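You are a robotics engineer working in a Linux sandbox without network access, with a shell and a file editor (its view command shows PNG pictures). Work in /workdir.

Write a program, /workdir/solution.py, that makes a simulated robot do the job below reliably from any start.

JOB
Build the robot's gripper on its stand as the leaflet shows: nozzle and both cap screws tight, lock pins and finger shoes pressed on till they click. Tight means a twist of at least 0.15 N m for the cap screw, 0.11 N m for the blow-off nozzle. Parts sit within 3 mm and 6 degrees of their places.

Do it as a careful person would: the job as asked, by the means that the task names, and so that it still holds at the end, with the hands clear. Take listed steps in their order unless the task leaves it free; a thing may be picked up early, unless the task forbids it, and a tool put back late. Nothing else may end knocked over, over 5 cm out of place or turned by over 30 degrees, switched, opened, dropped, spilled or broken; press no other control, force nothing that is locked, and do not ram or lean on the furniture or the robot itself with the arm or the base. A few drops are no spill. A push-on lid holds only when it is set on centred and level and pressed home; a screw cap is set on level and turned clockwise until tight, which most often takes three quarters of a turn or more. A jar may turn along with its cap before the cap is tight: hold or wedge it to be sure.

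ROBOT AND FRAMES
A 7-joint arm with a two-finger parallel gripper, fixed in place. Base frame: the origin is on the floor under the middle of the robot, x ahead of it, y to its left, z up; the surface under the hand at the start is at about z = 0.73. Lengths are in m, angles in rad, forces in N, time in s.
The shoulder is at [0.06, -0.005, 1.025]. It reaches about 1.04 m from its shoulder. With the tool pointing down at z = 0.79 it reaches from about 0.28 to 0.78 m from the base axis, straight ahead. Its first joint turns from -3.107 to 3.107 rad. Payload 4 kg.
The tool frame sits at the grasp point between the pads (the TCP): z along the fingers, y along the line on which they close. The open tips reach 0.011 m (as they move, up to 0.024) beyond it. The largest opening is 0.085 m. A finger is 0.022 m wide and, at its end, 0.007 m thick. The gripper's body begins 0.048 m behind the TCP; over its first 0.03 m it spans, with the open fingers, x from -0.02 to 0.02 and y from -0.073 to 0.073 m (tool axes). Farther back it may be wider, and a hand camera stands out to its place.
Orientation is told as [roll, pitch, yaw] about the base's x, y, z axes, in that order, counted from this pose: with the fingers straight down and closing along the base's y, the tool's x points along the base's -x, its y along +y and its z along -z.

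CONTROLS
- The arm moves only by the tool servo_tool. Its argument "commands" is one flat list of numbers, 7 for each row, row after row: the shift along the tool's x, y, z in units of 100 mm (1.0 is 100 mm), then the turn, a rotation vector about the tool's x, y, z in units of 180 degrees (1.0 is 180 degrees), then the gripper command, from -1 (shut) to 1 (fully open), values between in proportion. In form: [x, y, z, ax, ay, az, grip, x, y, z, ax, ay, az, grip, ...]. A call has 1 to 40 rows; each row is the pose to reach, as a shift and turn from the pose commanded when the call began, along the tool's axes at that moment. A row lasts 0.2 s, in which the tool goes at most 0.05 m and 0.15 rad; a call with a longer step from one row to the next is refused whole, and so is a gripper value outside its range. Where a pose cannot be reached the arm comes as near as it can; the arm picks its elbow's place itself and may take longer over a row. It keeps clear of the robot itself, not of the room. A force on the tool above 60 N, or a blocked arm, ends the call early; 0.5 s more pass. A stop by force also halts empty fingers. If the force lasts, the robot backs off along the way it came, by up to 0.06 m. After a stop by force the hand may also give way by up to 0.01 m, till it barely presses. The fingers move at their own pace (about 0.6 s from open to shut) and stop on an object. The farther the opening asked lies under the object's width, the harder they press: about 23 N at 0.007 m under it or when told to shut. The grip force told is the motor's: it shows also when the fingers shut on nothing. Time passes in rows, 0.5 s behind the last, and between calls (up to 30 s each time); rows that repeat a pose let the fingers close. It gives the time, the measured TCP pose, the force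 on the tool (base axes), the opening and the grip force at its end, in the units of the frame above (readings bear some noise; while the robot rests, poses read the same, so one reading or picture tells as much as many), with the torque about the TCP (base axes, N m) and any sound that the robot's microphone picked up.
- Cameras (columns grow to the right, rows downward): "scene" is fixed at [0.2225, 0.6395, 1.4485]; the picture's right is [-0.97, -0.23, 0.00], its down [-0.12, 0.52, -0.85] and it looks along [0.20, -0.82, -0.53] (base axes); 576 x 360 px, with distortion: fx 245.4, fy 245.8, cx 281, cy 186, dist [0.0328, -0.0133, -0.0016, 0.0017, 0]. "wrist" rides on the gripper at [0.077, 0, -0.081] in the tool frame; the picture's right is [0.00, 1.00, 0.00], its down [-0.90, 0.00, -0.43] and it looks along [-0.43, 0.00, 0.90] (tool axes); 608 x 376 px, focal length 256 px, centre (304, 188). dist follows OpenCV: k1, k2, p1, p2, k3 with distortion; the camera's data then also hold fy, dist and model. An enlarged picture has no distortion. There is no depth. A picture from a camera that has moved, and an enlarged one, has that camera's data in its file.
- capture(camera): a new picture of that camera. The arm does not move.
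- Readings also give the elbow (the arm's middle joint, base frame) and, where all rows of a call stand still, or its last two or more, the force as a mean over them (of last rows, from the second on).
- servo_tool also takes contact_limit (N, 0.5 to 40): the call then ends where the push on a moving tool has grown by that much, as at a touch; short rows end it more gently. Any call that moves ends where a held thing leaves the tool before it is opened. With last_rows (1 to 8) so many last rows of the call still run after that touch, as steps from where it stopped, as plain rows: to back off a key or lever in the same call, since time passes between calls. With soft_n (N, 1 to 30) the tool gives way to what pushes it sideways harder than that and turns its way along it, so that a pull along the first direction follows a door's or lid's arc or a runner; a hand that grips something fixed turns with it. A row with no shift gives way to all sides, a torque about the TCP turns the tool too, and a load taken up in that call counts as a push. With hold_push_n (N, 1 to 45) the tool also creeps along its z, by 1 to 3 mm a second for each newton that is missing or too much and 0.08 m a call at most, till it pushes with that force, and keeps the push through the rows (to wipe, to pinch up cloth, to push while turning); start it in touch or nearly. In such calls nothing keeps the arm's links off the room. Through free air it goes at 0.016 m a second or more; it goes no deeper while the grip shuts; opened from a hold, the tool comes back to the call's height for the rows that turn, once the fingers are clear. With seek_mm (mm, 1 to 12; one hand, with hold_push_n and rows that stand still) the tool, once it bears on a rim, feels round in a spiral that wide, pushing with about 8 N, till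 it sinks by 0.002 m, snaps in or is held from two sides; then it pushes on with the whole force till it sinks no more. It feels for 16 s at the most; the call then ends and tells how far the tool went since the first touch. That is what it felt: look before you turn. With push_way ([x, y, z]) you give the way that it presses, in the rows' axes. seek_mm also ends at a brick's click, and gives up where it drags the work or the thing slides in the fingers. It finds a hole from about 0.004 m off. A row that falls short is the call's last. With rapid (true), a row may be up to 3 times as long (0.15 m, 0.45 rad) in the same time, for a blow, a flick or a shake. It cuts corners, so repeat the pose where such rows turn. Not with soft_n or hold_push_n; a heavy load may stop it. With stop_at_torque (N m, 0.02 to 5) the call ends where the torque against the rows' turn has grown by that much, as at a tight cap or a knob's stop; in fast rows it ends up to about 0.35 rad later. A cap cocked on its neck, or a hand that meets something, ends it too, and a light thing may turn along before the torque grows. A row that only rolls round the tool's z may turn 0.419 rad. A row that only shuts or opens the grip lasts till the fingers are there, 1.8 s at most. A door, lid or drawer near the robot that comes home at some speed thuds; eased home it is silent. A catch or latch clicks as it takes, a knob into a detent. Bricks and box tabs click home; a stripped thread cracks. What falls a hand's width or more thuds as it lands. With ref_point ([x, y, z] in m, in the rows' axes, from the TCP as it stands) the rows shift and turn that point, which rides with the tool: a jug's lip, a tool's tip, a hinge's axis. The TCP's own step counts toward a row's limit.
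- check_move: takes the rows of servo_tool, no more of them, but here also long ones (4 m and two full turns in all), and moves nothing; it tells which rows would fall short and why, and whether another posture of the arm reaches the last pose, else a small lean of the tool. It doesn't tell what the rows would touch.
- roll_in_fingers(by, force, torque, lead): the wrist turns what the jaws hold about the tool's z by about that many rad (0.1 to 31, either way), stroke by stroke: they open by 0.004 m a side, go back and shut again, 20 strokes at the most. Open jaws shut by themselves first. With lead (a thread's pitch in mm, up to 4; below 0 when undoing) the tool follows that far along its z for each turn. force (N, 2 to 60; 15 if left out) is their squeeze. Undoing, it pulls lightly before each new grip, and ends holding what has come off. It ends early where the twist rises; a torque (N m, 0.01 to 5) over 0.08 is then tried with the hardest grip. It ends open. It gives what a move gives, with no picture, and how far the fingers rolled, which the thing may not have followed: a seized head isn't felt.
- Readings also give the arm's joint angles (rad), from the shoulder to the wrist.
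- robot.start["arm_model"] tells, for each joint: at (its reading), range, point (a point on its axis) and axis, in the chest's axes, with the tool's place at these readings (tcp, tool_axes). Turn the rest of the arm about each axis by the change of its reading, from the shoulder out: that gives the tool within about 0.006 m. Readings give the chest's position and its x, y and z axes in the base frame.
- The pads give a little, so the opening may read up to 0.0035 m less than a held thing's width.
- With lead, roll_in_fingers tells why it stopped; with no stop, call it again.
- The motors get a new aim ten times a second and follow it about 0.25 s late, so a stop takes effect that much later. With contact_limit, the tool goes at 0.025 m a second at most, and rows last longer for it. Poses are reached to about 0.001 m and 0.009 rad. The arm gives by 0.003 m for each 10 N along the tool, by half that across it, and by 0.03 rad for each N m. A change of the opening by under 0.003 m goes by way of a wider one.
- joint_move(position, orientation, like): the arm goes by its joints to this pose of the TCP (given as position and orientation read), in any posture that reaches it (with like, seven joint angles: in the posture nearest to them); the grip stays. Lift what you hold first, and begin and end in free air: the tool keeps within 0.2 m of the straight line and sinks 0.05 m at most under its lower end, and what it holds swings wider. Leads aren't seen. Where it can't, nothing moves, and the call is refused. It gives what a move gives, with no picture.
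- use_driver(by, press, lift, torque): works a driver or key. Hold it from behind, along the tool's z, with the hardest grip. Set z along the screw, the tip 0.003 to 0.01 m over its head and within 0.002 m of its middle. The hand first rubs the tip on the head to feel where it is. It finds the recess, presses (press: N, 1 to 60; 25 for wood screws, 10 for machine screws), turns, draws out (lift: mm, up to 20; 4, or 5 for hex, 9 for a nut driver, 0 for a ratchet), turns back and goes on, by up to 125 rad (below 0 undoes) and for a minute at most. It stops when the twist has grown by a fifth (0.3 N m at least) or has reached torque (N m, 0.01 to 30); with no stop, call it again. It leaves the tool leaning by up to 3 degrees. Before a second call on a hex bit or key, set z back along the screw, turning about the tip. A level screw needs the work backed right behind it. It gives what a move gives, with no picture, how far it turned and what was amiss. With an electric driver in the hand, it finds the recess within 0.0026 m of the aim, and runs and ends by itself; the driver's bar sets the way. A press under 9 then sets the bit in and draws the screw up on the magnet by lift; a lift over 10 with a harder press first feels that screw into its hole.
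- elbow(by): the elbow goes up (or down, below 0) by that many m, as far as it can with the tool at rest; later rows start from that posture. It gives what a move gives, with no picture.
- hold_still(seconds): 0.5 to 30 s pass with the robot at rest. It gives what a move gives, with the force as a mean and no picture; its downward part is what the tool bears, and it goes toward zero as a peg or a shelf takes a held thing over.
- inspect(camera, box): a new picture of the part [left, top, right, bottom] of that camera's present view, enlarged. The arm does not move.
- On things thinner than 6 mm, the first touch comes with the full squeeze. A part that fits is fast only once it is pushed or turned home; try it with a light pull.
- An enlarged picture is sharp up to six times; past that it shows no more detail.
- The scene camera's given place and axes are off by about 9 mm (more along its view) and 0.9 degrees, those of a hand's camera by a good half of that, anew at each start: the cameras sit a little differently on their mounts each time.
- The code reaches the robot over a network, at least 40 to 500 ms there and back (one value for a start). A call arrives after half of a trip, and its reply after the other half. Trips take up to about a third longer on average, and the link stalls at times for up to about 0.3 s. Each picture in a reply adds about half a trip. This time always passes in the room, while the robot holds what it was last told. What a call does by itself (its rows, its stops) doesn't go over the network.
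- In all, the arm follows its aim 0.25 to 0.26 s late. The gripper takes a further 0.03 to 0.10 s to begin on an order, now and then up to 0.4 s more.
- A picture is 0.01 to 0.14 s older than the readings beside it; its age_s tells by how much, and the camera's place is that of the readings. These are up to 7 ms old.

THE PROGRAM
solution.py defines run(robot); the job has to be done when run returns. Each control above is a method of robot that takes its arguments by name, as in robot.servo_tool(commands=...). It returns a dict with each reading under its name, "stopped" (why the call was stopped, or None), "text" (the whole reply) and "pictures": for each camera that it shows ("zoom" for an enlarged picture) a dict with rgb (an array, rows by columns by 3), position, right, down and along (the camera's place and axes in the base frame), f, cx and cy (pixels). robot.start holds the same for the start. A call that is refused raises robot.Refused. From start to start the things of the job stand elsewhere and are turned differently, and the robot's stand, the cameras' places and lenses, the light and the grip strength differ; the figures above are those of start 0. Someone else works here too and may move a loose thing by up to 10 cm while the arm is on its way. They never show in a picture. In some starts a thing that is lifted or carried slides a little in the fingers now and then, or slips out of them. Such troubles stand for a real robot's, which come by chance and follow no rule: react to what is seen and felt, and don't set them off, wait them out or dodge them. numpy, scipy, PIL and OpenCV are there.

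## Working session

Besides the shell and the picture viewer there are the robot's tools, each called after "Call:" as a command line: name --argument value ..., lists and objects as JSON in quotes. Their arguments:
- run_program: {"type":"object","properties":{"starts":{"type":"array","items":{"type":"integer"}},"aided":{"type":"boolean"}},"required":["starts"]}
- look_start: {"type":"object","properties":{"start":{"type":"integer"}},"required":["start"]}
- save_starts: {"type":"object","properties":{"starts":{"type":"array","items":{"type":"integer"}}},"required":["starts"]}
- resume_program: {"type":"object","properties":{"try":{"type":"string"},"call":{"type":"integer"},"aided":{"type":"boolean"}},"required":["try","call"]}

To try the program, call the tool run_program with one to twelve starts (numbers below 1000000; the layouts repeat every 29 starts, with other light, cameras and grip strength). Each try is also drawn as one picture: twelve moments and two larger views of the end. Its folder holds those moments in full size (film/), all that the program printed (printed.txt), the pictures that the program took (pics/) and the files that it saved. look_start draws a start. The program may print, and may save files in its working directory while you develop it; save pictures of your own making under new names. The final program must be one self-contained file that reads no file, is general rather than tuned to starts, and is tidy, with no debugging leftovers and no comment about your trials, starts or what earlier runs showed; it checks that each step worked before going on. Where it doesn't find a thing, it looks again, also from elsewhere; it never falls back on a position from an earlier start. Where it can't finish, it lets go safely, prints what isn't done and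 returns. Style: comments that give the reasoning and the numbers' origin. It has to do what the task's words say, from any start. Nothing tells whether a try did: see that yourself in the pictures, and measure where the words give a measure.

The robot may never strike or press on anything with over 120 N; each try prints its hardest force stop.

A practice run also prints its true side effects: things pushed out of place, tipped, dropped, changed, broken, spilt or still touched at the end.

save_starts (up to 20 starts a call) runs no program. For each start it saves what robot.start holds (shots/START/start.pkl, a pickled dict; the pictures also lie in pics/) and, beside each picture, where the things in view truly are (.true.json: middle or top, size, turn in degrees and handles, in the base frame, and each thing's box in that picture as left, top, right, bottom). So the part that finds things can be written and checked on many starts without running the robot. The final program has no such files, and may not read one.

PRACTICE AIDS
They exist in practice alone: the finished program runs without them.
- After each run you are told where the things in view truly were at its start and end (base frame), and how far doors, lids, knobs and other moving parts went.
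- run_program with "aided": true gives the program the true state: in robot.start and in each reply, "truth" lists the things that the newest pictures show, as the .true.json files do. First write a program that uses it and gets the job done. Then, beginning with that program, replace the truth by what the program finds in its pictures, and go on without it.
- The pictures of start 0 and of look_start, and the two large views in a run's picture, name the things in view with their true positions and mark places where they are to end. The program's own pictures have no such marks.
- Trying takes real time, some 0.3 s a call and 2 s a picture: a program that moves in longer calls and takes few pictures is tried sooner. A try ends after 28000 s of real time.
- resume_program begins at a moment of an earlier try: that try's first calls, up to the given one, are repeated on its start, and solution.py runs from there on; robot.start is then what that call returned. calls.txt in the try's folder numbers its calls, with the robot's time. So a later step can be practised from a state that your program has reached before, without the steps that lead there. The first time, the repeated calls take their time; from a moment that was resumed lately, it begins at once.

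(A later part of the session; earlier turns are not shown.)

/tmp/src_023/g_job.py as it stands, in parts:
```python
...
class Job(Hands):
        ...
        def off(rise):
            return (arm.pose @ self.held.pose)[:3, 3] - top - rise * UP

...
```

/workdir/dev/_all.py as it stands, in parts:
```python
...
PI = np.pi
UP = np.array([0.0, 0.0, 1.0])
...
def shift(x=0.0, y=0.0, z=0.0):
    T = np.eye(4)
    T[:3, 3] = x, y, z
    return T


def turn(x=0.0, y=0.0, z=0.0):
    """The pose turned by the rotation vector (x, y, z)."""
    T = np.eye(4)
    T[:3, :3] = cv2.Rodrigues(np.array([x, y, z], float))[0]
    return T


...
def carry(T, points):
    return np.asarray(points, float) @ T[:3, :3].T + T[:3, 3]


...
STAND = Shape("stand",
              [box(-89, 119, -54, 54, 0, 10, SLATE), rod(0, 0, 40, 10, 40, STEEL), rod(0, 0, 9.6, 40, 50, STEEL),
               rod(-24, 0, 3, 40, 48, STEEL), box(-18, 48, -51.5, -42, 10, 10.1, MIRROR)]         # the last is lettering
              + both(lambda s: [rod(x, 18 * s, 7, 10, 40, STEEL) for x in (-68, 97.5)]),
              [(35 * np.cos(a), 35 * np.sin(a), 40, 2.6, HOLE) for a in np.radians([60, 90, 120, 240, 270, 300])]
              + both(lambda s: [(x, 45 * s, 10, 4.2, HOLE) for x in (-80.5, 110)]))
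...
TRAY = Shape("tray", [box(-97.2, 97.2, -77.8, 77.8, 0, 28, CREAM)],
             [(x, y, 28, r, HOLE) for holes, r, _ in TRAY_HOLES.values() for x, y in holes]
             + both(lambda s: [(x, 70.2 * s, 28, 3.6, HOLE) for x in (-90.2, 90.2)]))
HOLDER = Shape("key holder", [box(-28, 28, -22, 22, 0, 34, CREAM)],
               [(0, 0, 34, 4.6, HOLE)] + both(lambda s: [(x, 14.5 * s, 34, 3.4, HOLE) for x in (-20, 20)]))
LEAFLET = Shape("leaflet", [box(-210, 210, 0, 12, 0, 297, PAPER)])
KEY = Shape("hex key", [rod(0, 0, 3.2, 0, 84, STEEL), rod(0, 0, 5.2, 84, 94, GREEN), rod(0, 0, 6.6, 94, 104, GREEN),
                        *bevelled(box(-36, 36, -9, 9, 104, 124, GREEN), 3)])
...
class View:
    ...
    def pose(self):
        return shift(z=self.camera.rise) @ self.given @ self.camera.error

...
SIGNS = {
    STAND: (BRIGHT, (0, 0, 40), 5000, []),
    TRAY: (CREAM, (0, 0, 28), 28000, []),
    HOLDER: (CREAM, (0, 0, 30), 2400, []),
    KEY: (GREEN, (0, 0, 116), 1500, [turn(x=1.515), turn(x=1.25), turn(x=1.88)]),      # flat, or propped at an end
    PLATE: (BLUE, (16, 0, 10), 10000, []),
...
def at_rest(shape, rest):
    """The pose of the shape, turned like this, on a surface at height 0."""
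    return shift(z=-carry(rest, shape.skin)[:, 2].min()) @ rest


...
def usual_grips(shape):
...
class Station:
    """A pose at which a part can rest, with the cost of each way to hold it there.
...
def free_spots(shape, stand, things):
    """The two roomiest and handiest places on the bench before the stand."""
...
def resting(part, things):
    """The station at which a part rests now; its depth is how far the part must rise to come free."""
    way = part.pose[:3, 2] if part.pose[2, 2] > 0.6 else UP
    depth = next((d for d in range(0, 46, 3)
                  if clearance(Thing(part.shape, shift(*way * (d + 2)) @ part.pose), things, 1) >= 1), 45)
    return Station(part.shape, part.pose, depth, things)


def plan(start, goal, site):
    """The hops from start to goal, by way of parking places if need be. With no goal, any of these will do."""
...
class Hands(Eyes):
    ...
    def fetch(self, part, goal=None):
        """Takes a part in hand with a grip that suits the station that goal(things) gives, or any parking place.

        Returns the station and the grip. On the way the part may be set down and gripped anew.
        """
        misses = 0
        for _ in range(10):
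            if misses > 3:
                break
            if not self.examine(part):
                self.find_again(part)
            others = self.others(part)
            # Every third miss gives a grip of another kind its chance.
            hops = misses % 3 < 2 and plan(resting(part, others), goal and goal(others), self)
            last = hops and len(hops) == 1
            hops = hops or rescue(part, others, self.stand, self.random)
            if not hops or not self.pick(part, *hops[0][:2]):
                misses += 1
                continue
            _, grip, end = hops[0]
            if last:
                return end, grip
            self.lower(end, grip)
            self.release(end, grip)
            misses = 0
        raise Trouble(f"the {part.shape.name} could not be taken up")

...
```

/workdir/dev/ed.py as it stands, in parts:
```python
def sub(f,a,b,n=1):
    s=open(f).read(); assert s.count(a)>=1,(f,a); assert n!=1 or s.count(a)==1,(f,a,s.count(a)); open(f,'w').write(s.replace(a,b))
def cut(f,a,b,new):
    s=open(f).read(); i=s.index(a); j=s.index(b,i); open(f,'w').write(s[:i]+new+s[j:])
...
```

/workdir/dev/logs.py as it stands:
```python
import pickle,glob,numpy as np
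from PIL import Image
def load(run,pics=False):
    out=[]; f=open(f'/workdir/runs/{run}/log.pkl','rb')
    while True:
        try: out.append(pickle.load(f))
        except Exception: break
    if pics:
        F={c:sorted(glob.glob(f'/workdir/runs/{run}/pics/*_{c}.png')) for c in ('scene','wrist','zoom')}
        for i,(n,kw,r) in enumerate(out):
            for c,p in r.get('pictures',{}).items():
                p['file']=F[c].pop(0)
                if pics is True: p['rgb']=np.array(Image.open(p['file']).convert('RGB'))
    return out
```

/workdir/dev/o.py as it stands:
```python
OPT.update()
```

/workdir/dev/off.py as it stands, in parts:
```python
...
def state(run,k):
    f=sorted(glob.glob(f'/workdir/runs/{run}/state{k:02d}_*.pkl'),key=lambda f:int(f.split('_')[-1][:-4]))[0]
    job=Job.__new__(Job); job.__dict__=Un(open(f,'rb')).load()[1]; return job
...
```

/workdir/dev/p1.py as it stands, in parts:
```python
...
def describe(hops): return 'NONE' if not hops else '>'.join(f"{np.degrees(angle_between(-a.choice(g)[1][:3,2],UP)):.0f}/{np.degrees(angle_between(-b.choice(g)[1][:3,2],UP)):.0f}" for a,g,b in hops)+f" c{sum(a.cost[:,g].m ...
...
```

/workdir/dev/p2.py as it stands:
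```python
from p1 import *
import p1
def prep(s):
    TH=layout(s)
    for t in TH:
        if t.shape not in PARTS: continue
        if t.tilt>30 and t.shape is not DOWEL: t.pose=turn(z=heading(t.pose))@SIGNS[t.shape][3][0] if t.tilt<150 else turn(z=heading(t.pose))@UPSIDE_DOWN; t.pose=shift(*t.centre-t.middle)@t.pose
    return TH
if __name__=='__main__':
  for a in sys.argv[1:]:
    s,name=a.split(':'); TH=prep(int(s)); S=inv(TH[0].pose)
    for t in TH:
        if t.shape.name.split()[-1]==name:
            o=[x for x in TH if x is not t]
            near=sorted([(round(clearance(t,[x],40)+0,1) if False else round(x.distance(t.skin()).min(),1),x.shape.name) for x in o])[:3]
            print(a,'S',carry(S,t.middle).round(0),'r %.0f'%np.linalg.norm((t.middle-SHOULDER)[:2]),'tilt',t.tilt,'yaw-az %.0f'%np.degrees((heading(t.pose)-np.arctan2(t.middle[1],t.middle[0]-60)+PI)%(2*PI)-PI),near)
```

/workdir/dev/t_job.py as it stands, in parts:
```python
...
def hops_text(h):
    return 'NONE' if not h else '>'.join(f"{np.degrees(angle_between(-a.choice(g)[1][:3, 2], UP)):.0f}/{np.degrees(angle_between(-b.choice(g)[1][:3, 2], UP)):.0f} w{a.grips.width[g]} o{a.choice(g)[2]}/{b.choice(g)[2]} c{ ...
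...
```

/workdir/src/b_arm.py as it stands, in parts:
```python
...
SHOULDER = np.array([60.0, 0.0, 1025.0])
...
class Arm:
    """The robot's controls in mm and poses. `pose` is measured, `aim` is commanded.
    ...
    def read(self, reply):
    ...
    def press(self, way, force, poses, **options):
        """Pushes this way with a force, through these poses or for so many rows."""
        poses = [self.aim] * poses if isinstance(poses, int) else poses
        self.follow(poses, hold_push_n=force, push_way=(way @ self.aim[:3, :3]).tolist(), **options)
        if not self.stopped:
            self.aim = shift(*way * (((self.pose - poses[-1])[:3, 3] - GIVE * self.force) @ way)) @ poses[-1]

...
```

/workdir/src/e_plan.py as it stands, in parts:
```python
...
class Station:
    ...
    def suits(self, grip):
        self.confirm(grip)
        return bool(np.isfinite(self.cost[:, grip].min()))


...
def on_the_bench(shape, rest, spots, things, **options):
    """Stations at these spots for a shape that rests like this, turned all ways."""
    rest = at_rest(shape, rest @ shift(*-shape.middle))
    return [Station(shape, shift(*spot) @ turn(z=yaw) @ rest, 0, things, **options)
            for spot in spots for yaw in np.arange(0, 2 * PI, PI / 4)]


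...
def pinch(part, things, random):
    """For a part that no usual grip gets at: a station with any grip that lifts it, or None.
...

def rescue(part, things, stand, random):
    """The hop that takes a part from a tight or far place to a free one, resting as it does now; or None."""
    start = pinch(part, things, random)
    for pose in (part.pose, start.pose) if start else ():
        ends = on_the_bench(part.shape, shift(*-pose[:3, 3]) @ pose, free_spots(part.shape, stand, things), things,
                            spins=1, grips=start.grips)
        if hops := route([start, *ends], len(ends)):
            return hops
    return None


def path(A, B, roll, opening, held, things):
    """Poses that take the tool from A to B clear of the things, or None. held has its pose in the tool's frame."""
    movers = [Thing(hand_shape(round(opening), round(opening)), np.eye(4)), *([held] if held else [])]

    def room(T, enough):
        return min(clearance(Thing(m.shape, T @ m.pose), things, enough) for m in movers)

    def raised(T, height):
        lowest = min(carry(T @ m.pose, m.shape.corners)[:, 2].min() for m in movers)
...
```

```bash
cd /workdir; cat dev/p1.py; cat dev/off.py; cat dev/tr.sh; ls; ls runs* 2>/dev/null | tail -30
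```

```text
"""offline planner test on all layouts, with true poses"""
from common import *
import json,time,pickle
def layout(s):
    T=[t for c in ('scene','wrist') for t in json.load(open(f'/workdir/shots/{s}/pics/000_{c}.true.json'))['things']]
    L=[(0,0,{'truth':T})]
    if s in STARTS: L=load(f'016_start{s}')
    return true_things(L)
def describe(hops): return 'NONE' if not hops else '>'.join(f"{np.degrees(angle_between(-a.choice(g)[1][:3,2],UP)):.0f}/{np.degrees(angle_between(-b.choice(g)[1][:3,2],UP)):.0f}" for a,g,b in hops)+f" c{sum(a.cost[:,g].min()+b.cost[:,g].min()+a.grips.cost[g] for a,g,b in hops):.1f}"
if __name__=='__main__':
  for s in [int(a) for a in sys.argv[1:]] or range(29):
    TH=layout(s); t0=time.time(); stand,tray=TH[:2]; o=''
    j=Job.__new__(Job); j.stand,j.tray,j.things,j.mounted=stand,tray,TH,{}
    j.loose=[t for t in TH if t.shape in PARTS]
    for t in j.loose:
        if t.tilt>30 and t.shape is not DOWEL: t.pose=turn(z=heading(t.pose))@SIGNS[t.shape][3][0] if t.tilt<150 else turn(z=heading(t.pose))@UPSIDE_DOWN; t.pose=shift(*t.centre-t.middle)@t.pose
        elif t.tilt>30: t.pose=at_rest(DOWEL,LYING); t.pose=shift(t.centre[0],t.centre[1],730)@t.pose; t.late=True
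        elif t.shape is not SHOE and t.shape is not NOZZLE and abs(t.pose[2,3]-730)<1.1: t.pose[2,3]=730
    def park(part):
        global o
        if getattr(part,'late',0): return
        others=j.others(part); h=plan(resting(part,others),None,stand,tray); o+=f' PARK {part.shape.name.split()[-1]} {describe(h)};'
        if h: part.pose=h[-1][2].pose
    j.park=park; j.clear()
    for name,shape,base,pose,depth in STEPS:
        pose=j.mounted[base].pose@pose
        if name=='nozzle':
            key=[t for t in TH if t.shape is KEY]
            if key:
                g=usual_grips(KEY); others=j.others(key[0]); goal=Station(KEY,shift(z=31)@j.mounted['left screw'].pose,0,others,g.centred&(g.width==18),12)
                h=plan(resting(key[0],others),goal,stand,tray)
                if not h or len(h)>1: o+=f' key {describe(h)};'
        c=[t for t in j.loose if t.shape is shape]
        if c:
            part=max(c,key=lambda t:t.upright); others=j.others(part); t1=time.time(); h=plan(resting(part,others),Station(shape,pose,depth,others,usual_grips(shape).straight),stand,tray)
            d=describe(h)
            if not h or len(h)>1 or float(d.split('c')[-1])>1.5 or time.time()-t1>3: o+=f' {name} {d} {time.time()-t1:.0f}s;'
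            j.loose.remove(part)
        else: part=Thing(shape,pose); j.things.append(part)
        part.pose=pose; j.mounted[name]=part
    print(s,o,f'({time.time()-t0:.0f}s)',flush=True)
"""offline: source + a run's state + its pictures"""
import os; os.environ['OMP_NUM_THREADS']='1'
import sys,glob; sys.path.insert(0,'/workdir/dev')
import logs
from PIL import Image
exec(''.join(open(f).read() for f in sorted(glob.glob('/workdir/src/*.py')))+open('/workdir/dev/record.py').read()+open('/workdir/dev/t_job.py').read())
REC=None
np.set_printoptions(suppress=True,precision=2,linewidth=200)
def state(run,k):
    f=sorted(glob.glob(f'/workdir/runs/{run}/state{k:02d}_*.pkl'),key=lambda f:int(f.split('_')[-1][:-4]))[0]
    job=Job.__new__(Job); job.__dict__=Un(open(f,'rb')).load()[1]; return job
def views_of(L,job,idx):
    out=[]
    for i in idx:
        for p in L[i][2].get('pictures',{}).values():
            q=dict(p,rgb=np.array(Image.open(p['file']).convert('RGB'))); v=View(q,job.camera,L[i][2].get('gripper_width',.085)*1000); v.i=i; out.append(v)
    return out
def drawn(view,things,size=None):
    im=view.rgb.copy()
    for t in things:
        o=Outline(t,view,[])
        for u,v in view.pixels(carry(t.pose,o.points)): cv2.circle(im,(int(round(u)),int(round(v))),1,(255,0,255),-1)
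    return im
#!/bin/bash
# usage: tr.sh run [from-pattern]
grep -v '^  \|discover' /workdir/runs/$1/trace.txt | sed -n "/${2:-== 1 }/,\$p" | sed 's/ cpu[0-9]*//; s/  */ /g; s/servo_tool //; s/stopped: //; s/; the commanded pose.*//; s/the force on the tool changed by as much as was asked/touch/; s/the tool went since the first touch/went/; s/stopped in row/row/; s/{.by.: 60[^}]*} //; s/{.contact_limit.: \([0-9]*\)}/cl\1/; s/{.hold_push_n.: 10, .seek_mm.: 4}/seek/' | cut -c1-${3:-230}
dev
pics
runs
shots
solution.py
src
start0
017_start18
017_start3
018_start1
018_start3
019_start1
019_start3
020_start0
020_start10
020_start21
020_start3
020_start6
021_start3
022_start1
022_start16
022_start3
022_start9
023_start0
023_start1
023_start10
023_start13
023_start16
023_start2
023_start20
023_start26
023_start4
023_start6
023_start7
023_start9
024_start0
025_start0
```

```bash
cd /workdir; cat > dev/p5.py <<'EOF'
"""lying key: can it be brought upright?"""
from p2 import *
import types
rng=np.random.default_rng(1)
for s in [int(a) for a in sys.argv[1:]]:
    TH=prep(s); stand,tray=TH[:2]
    key=[t for t in TH if t.shape is KEY][0]; holder=[t for t in TH if t.shape is HOLDER][0]
    site=types.SimpleNamespace(stand=stand,tray=tray,key_home=key.pose.copy())
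    others=[t for t in TH if t.shape in (STAND,TRAY,HOLDER,LEAFLET)]
    g=usual_grips(KEY)
    for k in range(6):
        yaw=rng.uniform(0,2*PI); spot=carry(stand.pose,(rng.uniform(0,250),rng.uniform(-200,-120),0))
        rest=at_rest(KEY,SIGNS[KEY][3][0]@shift(*-KEY.middle))
        key.pose=shift(*spot)@turn(z=yaw)@rest
        t0=time.time()
        goal=Station(KEY,shift(*carry(stand.pose,(-66,0,78))),0,others,g.steep&(g.width==72),spins=12)
        st=resting(key,others)
        fin=np.isfinite(st.cost.min(0))
        h=plan(st,goal,site)
        az=np.arctan2(spot[1],spot[0]-60)
        print(s,'r %.0f'%np.linalg.norm((spot-SHOULDER)[:2]),'handle dir %.0f'%np.degrees((np.arctan2(key.pose[1,2],key.pose[0,2])-az+PI)%(2*PI)-PI),'grips',fin.sum(),'w72',(fin&(g.width==72)).sum(),describe(h),'%.1fs'%(time.time()-t0),flush=True)
EOF
cd dev; timeout 500 python3 p5.py 4 0
```

```text
Traceback (most recent call last):
  File "/workdir/dev/p5.py", line 7, in <module>
    key=[t for t in TH if t.shape is KEY][0]; holder=[t for t in TH if t.shape is HOLDER][0]
        ~~~~~~~~~~~~~~~~~~~~~~~~~~~~~~~~~^^^
IndexError: list index out of range
```

```bash
cd /workdir; cat > dev/p5.py <<'EOF'
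"""lying key: can it be brought upright?"""
exec(open('/workdir/dev/off.py').read())
rng=np.random.default_rng(1)
for s in sys.argv[1:]:
    job=state(f'023_start{s}',8)
    stand=job.stand; key=job.key; others=job.others(key)
    g=usual_grips(KEY)
    for k in range(7):
        yaw=k*2*PI/7; spot=free_spots(KEY,stand,others)[k%2]
        rest=at_rest(KEY,SIGNS[KEY][3][0]@shift(*-KEY.middle))
        key.pose=shift(*spot)@turn(z=yaw)@rest
        t0=time.time()
        goal=Station(KEY,shift(*carry(stand.pose,(-66,0,78))),0,others,g.steep&(g.width==72),spins=12)
        st=resting(key,others)
        fin=np.isfinite(st.cost.min(0))
        h=plan(st,goal,job)
        az=np.arctan2(spot[1],spot[0]-60)
        print(s,'r %.0f'%np.linalg.norm((spot-SHOULDER)[:2]),'handle dir %.0f'%np.degrees((np.arctan2(key.pose[1,2],key.pose[0,2])-az+PI)%(2*PI)-PI),'grips',fin.sum(),'w72',(fin&(g.width==72)).sum(),hops_text(h),'%.1fs'%(time.time()-t0),flush=True)
EOF
timeout 500 python3 dev/p5.py 4 0
```

```text
4 r 495 handle dir -55 grips 68 w72 68 42/45 w72 o84/84 c0.6/2.0 at[ 7. -4.]>8/8 w72 o84/84 c1.1/0.0 at[  0. -12.] 0.7s
4 r 385 handle dir -20 grips 31 w72 31 42/45 w72 o84/84 c0.6/2.0 at[ 7. -4.]>8/8 w72 o84/84 c1.1/0.0 at[  0. -12.] 0.5s
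4 r 495 handle dir 48 grips 62 w72 62 35/52 w72 o84/84 c0.4/2.2 at[ 7. -4.]>8/8 w72 o84/84 c1.1/0.0 at[  0. -12.] 0.6s
4 r 385 handle dir 83 grips 68 w72 68 42/45 w72 o84/84 c1.3/2.0 at[ 7. -7.]>8/8 w72 o84/84 c1.1/0.0 at[  0. -12.] 0.8s
4 r 495 handle dir 151 grips 31 w72 31 22/65 w72 o84/84 c1.2/2.3 at[-7. -4.]>8/8 w72 o84/84 c1.1/0.0 at[  0. -12.] 0.4s
4 r 385 handle dir -174 grips 13 w72 13 3/3 w72 o84/84 c0.2/0.2 at[ 0. -4.]>57/30 w72 o84/84 c2.5/0.4 at[-7. -9.] 0.6s
4 r 495 handle dir -106 grips 76 w72 76 57/30 w72 o84/84 c2.5/0.4 at[-7. -9.] 0.2s
0 r 503 handle dir -47 grips 62 w72 62 35/52 w72 o84/84 c0.4/2.4 at[ 7. -4.]>8/8 w72 o84/84 c1.1/0.0 at[  0. -12.] 0.5s
0 r 440 handle dir -81 grips 76 w72 76 42/45 w72 o84/84 c1.2/1.2 at[-7. -4.]>8/8 w72 o84/84 c0.1/0.0 at[  0. -12.] 0.6s
0 r 503 handle dir 56 grips 68 w72 68 42/45 w72 o84/84 c0.6/1.4 at[ 7. -4.]>8/8 w72 o84/84 c0.1/0.0 at[  0. -12.] 0.4s
0 r 440 handle dir 22 grips 30 w72 30 35/52 w72 o84/84 c0.4/2.4 at[ 7. -4.]>8/8 w72 o84/84 c1.1/0.0 at[  0. -12.] 0.5s
0 r 503 handle dir 159 grips 13 w72 13 3/3 w72 o84/84 c0.0/0.2 at[ 0. -4.]>57/30 w72 o84/84 c2.5/0.4 at[-7. -9.] 0.6s
0 r 440 handle dir 125 grips 62 w72 62 42/45 w72 o84/84 c0.6/1.4 at[ 7. -4.]>8/8 w72 o84/84 c0.1/0.0 at[  0. -12.] 0.4s
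0 r 503 handle dir -98 grips 76 w72 76 57/30 w72 o84/84 c2.5/0.4 at[-7. -9.] 0.2s
```

```bash
cd /workdir; bash dev/tr.sh 023_start4 "== 8" 170 | head -90
```

```text
[245 491s] == 8 tightening the screws
[247 502s] . cl3 | row 12: touch
[248 504s] press 4 None z 101.4 F [-1.2 -0.4 4.3]
[249 505s] tap cap screw 4 rise 0.2 top 77.2
[255 515s] measure cap screw [-66. -0. 64.] b0.93 err [-1.1 -0.7 0.2] tilt 0/0
[257 526s] . cl3 | row 14: touch
[258 528s] press 4 None z 101.4 F [-0.2 1. 3.5]
[259 529s] tap cap screw 4 rise 0.2 top 77.2
[265 539s] measure cap screw [66. 0. 64.] b0.95 err [-0.7 -0.6 0.1] tilt 0/0
[269 545s] measure hex key [230. 133. 65.] b0.67 err [-0.9 -0.5 -0.9] dyaw 0.0 tilt 0/0
[269 545s] measure hex key [230. 133. 65.] b0.67 err [-0.9 -0.5 -0.9] dyaw -0.0 tilt 0/0
[269 545s] plan 8/8 w72 o84/84 c0.0/0.0 at[ 0. -12.]
[277 560s] pick True width 71.8
[278 563s] . {} | heard: thud | row 14: the held thing left the tool
[278 563s] !! TROUBLE <run_path>.Trouble: the hex key has left the fingers
[280 567s] == 8 tightening the screws
[282 576s] . cl3 | row 13: touch
[283 577s] press 4 None z 101.4 F [-1. -0.8 3.6]
[284 579s] tap cap screw 4 rise 0.0 top 77.2
[290 588s] measure cap screw [-66. -0. 64.] b0.92 err [-1. -0.7 0.1] tilt 0/0
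[294 602s] . cl3 | row 12: touch
[295 604s] press 4 None z 101.5 F [-1.4 0. 2.8]
[296 606s] tap cap screw 4 rise 0.1 top 77.3
[300 612s] measure cap screw [66. 0. 64.] b0.96 err [-0.8 -0.9 0.2] tilt 0/0
[311 629s] measure hex key [ 7. 106. 12.] b0.66 err [-1. -0.1 0.4] dyaw 0.0 tilt 88/87
[311 629s] measure hex key [ 7. 106. 12.] b0.69 err [-1. 0. -0.4] dyaw 0.2 tilt 87/87
[315 635s] measure hex key [ 7. 106. 14.] b0.66 err [-1. -0.5 1.5] dyaw -0.0 tilt 88/87
[315 635s] measure hex key [ 7. 106. 12.] b0.66 err [-1.1 -0.3 -0. ] dyaw 0.1 tilt 87/87
[315 635s] plan NONE
[315 635s] rescue 5/8 w6 o18/18 c0.0/1.0 at[-0. -6.]
[323 666s] pick True width 6.2
[328 678s] lowered [-1. 0.9 -2.8] F [ 0.2 -1.1 2.5]
[334 687s] measure hex key [ 379. -152. 9.] b0.67 err [-1.6 -0.5 -0.3] dyaw 0.2 tilt 90/90
[334 687s] measure hex key [ 379. -152. 9.] b0.68 err [-1.6 -0.5 0.5] dyaw 0.2 tilt 90/90
[334 687s] plan NONE
[334 687s] rescue 0/0 w6 o15/18 c0.0/0.3 at[-1. -6.]
[342 708s] pick True width 5.9
[347 716s] lowered [-0.3 -0.3 -0.3] F [-0.6 0.3 5.1]
[353 726s] measure hex key [ 380. -151. 8.] b0.69 err [-1. 0.1 -0.5] dyaw 0.4 tilt 90/90
[353 726s] measure hex key [ 381. -151. 9.] b0.70 err [-1. 0.1 -0. ] dyaw 0.5 tilt 90/90
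[353 726s] plan NONE
[353 726s] rescue 0/0 w6 o18/18 c0.0/0.2 at[ 0. -6.]
[361 747s] pick True width 5.9
[365 753s] lowered [ 1. 0.2 -1.1] F [-0.8 1. 3. ]
[371 762s] measure hex key [ 380. -149. 8.] b0.67 err [-0.8 -0.8 -0.8] dyaw -0.3 tilt 90/90
[371 762s] measure hex key [ 380. -149. 9.] b0.68 err [-0.9 -0.8 0. ] dyaw -0.3 tilt 90/90
[371 762s] plan NONE
[371 762s] rescue 20/20 w20 o29/32 c0.0/0.1 at[ 0. -6.]
[379 785s] pick True width 20.1
[383 795s] . cl7 | row 6: touch
[383 795s] lowered [ 0.7 -0.4 -0.2] F [-0.8 -0.1 0.6]
[389 804s] measure hex key [ 220. -190. 8.] b0.75 err [-0.6 0.2 -0.7] dyaw -0.2 tilt 90/90
[389 804s] measure hex key [ 220. -190. 9.] b0.72 err [-0.5 0.2 -0. ] dyaw -0.1 tilt 90/90
[389 804s] plan 45/45 w72 o84/84 c0.9/1.1 at[ 7. -4.]>0/0 w18 o30/30 c0.0/0.0 at[ 0. -12.]
[396 819s] pick True width 72.2
[400 835s] . cl2 | row 12: touch
[401 836s] press 2 None z 28.5 F [-0.4 -0.4 2.1]
[403 838s] tip [-0.2 0.3 0.5] 0.2deg err [-0.7 0.3 -0.4] dyaw 0.1 tilt 0/0
[409 856s] lowered [-0.4 0.2 -0. ] F [ 1.4 -0.3 3.1]
[417 870s] measure hex key [-218. -61. 79.] b0.53 err [-2.1 -0.4 0.4] dyaw -0.5 tilt 0/2
[417 870s] measure hex key [-218. -61. 79.] b0.52 err [-2.4 -0.7 0.4] dyaw -0.5 tilt 0/2
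[417 870s] measure hex key [-218. -61. 79.] b0.52 err [-2.4 -0.7 0.4] dyaw -0.5 tilt 0/2
[417 870s] measure hex key [-218. -61. 79.] b0.52 err [-2.4 -0.7 0.4] dyaw -0.5 tilt 0/2
[417 870s] plan 0/0 w18 o30/30 c0.0/0.0 at[ 0. -12.]
[424 884s] pick True width 18.0
[426 890s] . cl2 | row 12: touch
[427 892s] press 2 None z 28.3 F [-0.1 0.2 2.3]
[429 893s] tip [2.7 1.3 0.3] 1.5deg err [-0.4 0. -0.6] dyaw -0.2 tilt 2/2
[432 903s] . cl4 | row 9: touch
[432 903s] entered [ 0.5 0. -4.8] F [ 0.5 1. -0.1] top 77.1
[433 910s] stroke 0.1 34 yaw 45.2 tq [0.12, 0.07, 0.01] F [-1.5 -0.2 -0.4]
[437 923s] . cl4 | row 8: touch
[437 923s] entered [ 0.3 0.4 -4.5] F [ 0.5 1.1 -0.8] top 76.3
[438 930s] stroke 0.1 32 yaw 44.5 tq [0.42, 0.16, 0.04] F [-1.7 2.6 0. ]
[442 943s] entered [ 0.6 0.4 -4.3] F [0.2 0.1 2.5] top 75.4
[443 950s] stroke 0.1 32 yaw 44.7 tq [0.28, 0.11, 0.02] F [-1.2 2.5 -0.4]
[447 963s] entered [ 0.2 0.5 -4.6] F [ 0.1 -0.4 2.4] top 74.6
[448 970s] stroke 0.1 32 yaw 44.9 tq [0.08, 0.11, -0.02] F [-1.1 0.6 0.9]
[451 981s] entered [ 0.1 0.6 -4.6] F [-0.1 0.4 3.9] top 73.8
[452 988s] stroke 0.1 32 yaw 45.0 tq [0.18, 0.13, 0.03] F [-0.7 3.4 -0.3]
[456 1000s] . cl4 | row 4: touch
[457 1002s] press 5 None z 74.9 F [ 1.5 -1.2 6.1]
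[458 1004s] press 5 None z 74.9 F [ 1.7 -2.3 4.1]
[461 1008s] . cl4 | row 6: touch
[462 1010s] press 5 None z 74.8 F [ 1. -1.7 3.6]
[463 1012s] press 5 None z 74.8 F [ 1.6 -2.2 4.2]
[466 1021s] . cl2 | row 10: touch
[467 1022s] press 2 None z 34.3 F [-0.5 -0.1 2.8]
[469 1024s] tip [ 1. -0. 6.3] 0.4deg err [-0.9 -0.2 -0.1] dyaw -0.1 tilt 0/1
[472 1033s] . cl4 | row 8: touch
```

```bash
cd /workdir; python3 - <<'EOF'
exec(open('/workdir/dev/ed.py').read())
cut(E,'def rescue(','def path(','''def rescue(part, things, goal, site):
    """The hop that takes a part from a tight or far place to a free one, resting as it does now; or None."""
    start, spots = pinch(part, things, site.random), free_spots(part.shape, site.stand, things)
    for pose in (part.pose, start.pose) if start else ():
        ends = on_the_bench(part.shape, shift(*-pose[:3, 3]) @ pose, spots, things, spins=1, grips=start.grips)
        ends = sorted((end for end in ends if end.suits(0)), key=lambda end: end.cost.min())
        if ends:
            handy = (end for end in ends if plan(Station(part.shape, end.pose, 0, things), goal, site))
            return [(start, 0, next(handy, ends[0]))]
    return None


''')
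sub(F,'''            hops = misses % 3 < 2 and plan(resting(part, others), goal and goal(others), self)
''','''            hops = misses % 3 < 2 and plan(resting(part, others), station, self)
''')
sub(F,'''            others = self.others(part)
            # Every third miss''','''            others = self.others(part)
            station = goal and goal(others)
            # Every third miss''')
sub(F,'rescue(part, others, self.stand, self.random)','rescue(part, others, station, self)')
EOF
grep -n "def rescue" -A13 src/e_plan.py; cat dev/ed.py; cat dev/build.py
cat > dev/t_q.py <<'EOF'

def run(robot):
    arm = Arm(robot)
    try:
        arm.press(-UP, 5, [arm.aim @ turn(z=a) for a in np.linspace(0.07, 0.3, 4)], stop_at_torque=0.12)
        print('ok', arm.stopped, arm.pose[:3, 3])
    except robot.Refused as e:
        print('refused', e)
EOF
python3 dev/build.py dev/t_q.py
```

```text
247:def rescue(part, things, goal, site):
248-    """The hop that takes a part from a tight or far place to a free one, resting as it does now; or None."""
249-    start, spots = pinch(part, things, site.random), free_spots(part.shape, site.stand, things)
250-    for pose in (part.pose, start.pose) if start else ():
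251-        ends = on_the_bench(part.shape, shift(*-pose[:3, 3]) @ pose, spots, things, spins=1, grips=start.grips)
252-        ends = sorted((end for end in ends if end.suits(0)), key=lambda end: end.cost.min())
253-        if ends:
254-            handy = (end for end in ends if plan(Station(part.shape, end.pose, 0, things), goal, site))
255-            return [(start, 0, next(handy, ends[0]))]
256-    return None
257-
258-
259-def path(A, B, roll, opening, held, things):
260-    """Poses that take the tool from A to B clear of the things, or None. held has its pose in the tool's frame."""
def sub(f,a,b,n=1):
    s=open(f).read(); assert s.count(a)>=1,(f,a); assert n!=1 or s.count(a)==1,(f,a,s.count(a)); open(f,'w').write(s.replace(a,b))
def cut(f,a,b,new):
    s=open(f).read(); i=s.index(a); j=s.index(b,i); open(f,'w').write(s[:i]+new+s[j:])
A,C,V,E,F,G=('/workdir/src/'+n+'.py' for n in ('b_arm','c_shapes','d_vision','e_plan','f_hand','g_job'))
T='/workdir/dev/t_job.py'
"""usage: build.py [extra files]; no extras -> final program"""
import sys,glob
ex=sys.argv[1:]
out=''.join(open(f).read() for f in sorted(glob.glob('/workdir/src/*.py')))
if ex: out+=open('/workdir/dev/record.py').read()+''.join(open(f).read() for f in ex)
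open('/workdir/solution.py','w').write(out.rstrip()+'\n')
```

Call:
run_program --starts '[0]' --aided true

```text
start 0: the program ran to its end; ended at 1 s after 1 calls; force stops 0; side effects: none; picture: runs/026_start0/film.png
truly, at the start (base frame, m): adapter plate middle [0.487, -0.42, 0.737], turned 37.0 degrees; gripper body middle [0.588, -0.236, 0.756], turned 81.0 degrees; steel dowel middle [0.593, 0.122, 0.743], turned 72.0 degrees; jaw sensor middle [0.719, 0.208, 0.751], turned -109.0 degrees; gripper finger middle [0.415, -0.054, 0.758], turned 178.0 degrees; steel dowel middle [0.582, 0.342, 0.743], turned 19.0 degrees; jaw sensor middle [0.742, 0.043, 0.751], turned 175.0 degrees; gripper finger middle [0.694, -0.296, 0.758], turned -95.0 degrees; cap screw middle [0.714, 0.325, 0.735], turned -142.0 degrees; lock pin middle [0.74, 0.303, 0.747], turned 100.0 degrees; finger shoe middle [0.6, 0.261, 0.767], turned -24.0 degrees; cap screw middle [0.637, -0.078, 0.753], turned 95.0 degrees; lock pin middle [0.494, 0.068, 0.747], turned 143.0 degrees; finger shoe middle [0.627, 0.206, 0.767], turned -177.0 degrees; blow-off nozzle middle [0.653, 0.169, 0.788], turned -90.0 degrees; t-handle hex key middle [0.748, -0.235, 0.796], turned -90.0 degrees
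truly, at the end (base frame, m): adapter plate middle [0.487, -0.42, 0.737], turned 37.0 degrees; gripper body middle [0.588, -0.236, 0.756], turned 81.0 degrees; steel dowel middle [0.593, 0.122, 0.743], turned 72.0 degrees; jaw sensor middle [0.719, 0.208, 0.751], turned -109.0 degrees; gripper finger middle [0.415, -0.054, 0.758], turned 178.0 degrees; steel dowel middle [0.582, 0.342, 0.743], turned 19.0 degrees; jaw sensor middle [0.742, 0.043, 0.751], turned 175.0 degrees; gripper finger middle [0.694, -0.296, 0.758], turned -95.0 degrees; cap screw middle [0.714, 0.325, 0.735], turned -142.0 degrees; lock pin middle [0.74, 0.303, 0.747], turned 100.0 degrees; finger shoe middle [0.6, 0.261, 0.767], turned -24.0 degrees; cap screw middle [0.637, -0.078, 0.753], turned 95.0 degrees; lock pin middle [0.494, 0.068, 0.747], turned 143.0 degrees; finger shoe middle [0.627, 0.206, 0.767], turned -177.0 degrees; blow-off nozzle middle [0.653, 0.169, 0.788], turned -90.0 degrees; t-handle hex key middle [0.748, -0.235, 0.796], turned -90.0 degrees
ok  [ 506.  -196.9 1037.7]
```

```bash
cd /workdir; rm -rf /tmp/src_027; cp -r src /tmp/src_027; python3 dev/build.py dev/t_job.py dev/o.py; python3 -c "import ast;ast.parse(open('solution.py').read())"; df -h /workdir | tail -1
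```

```text
/dev/vda        252G  3.0G   79G   4% /
```

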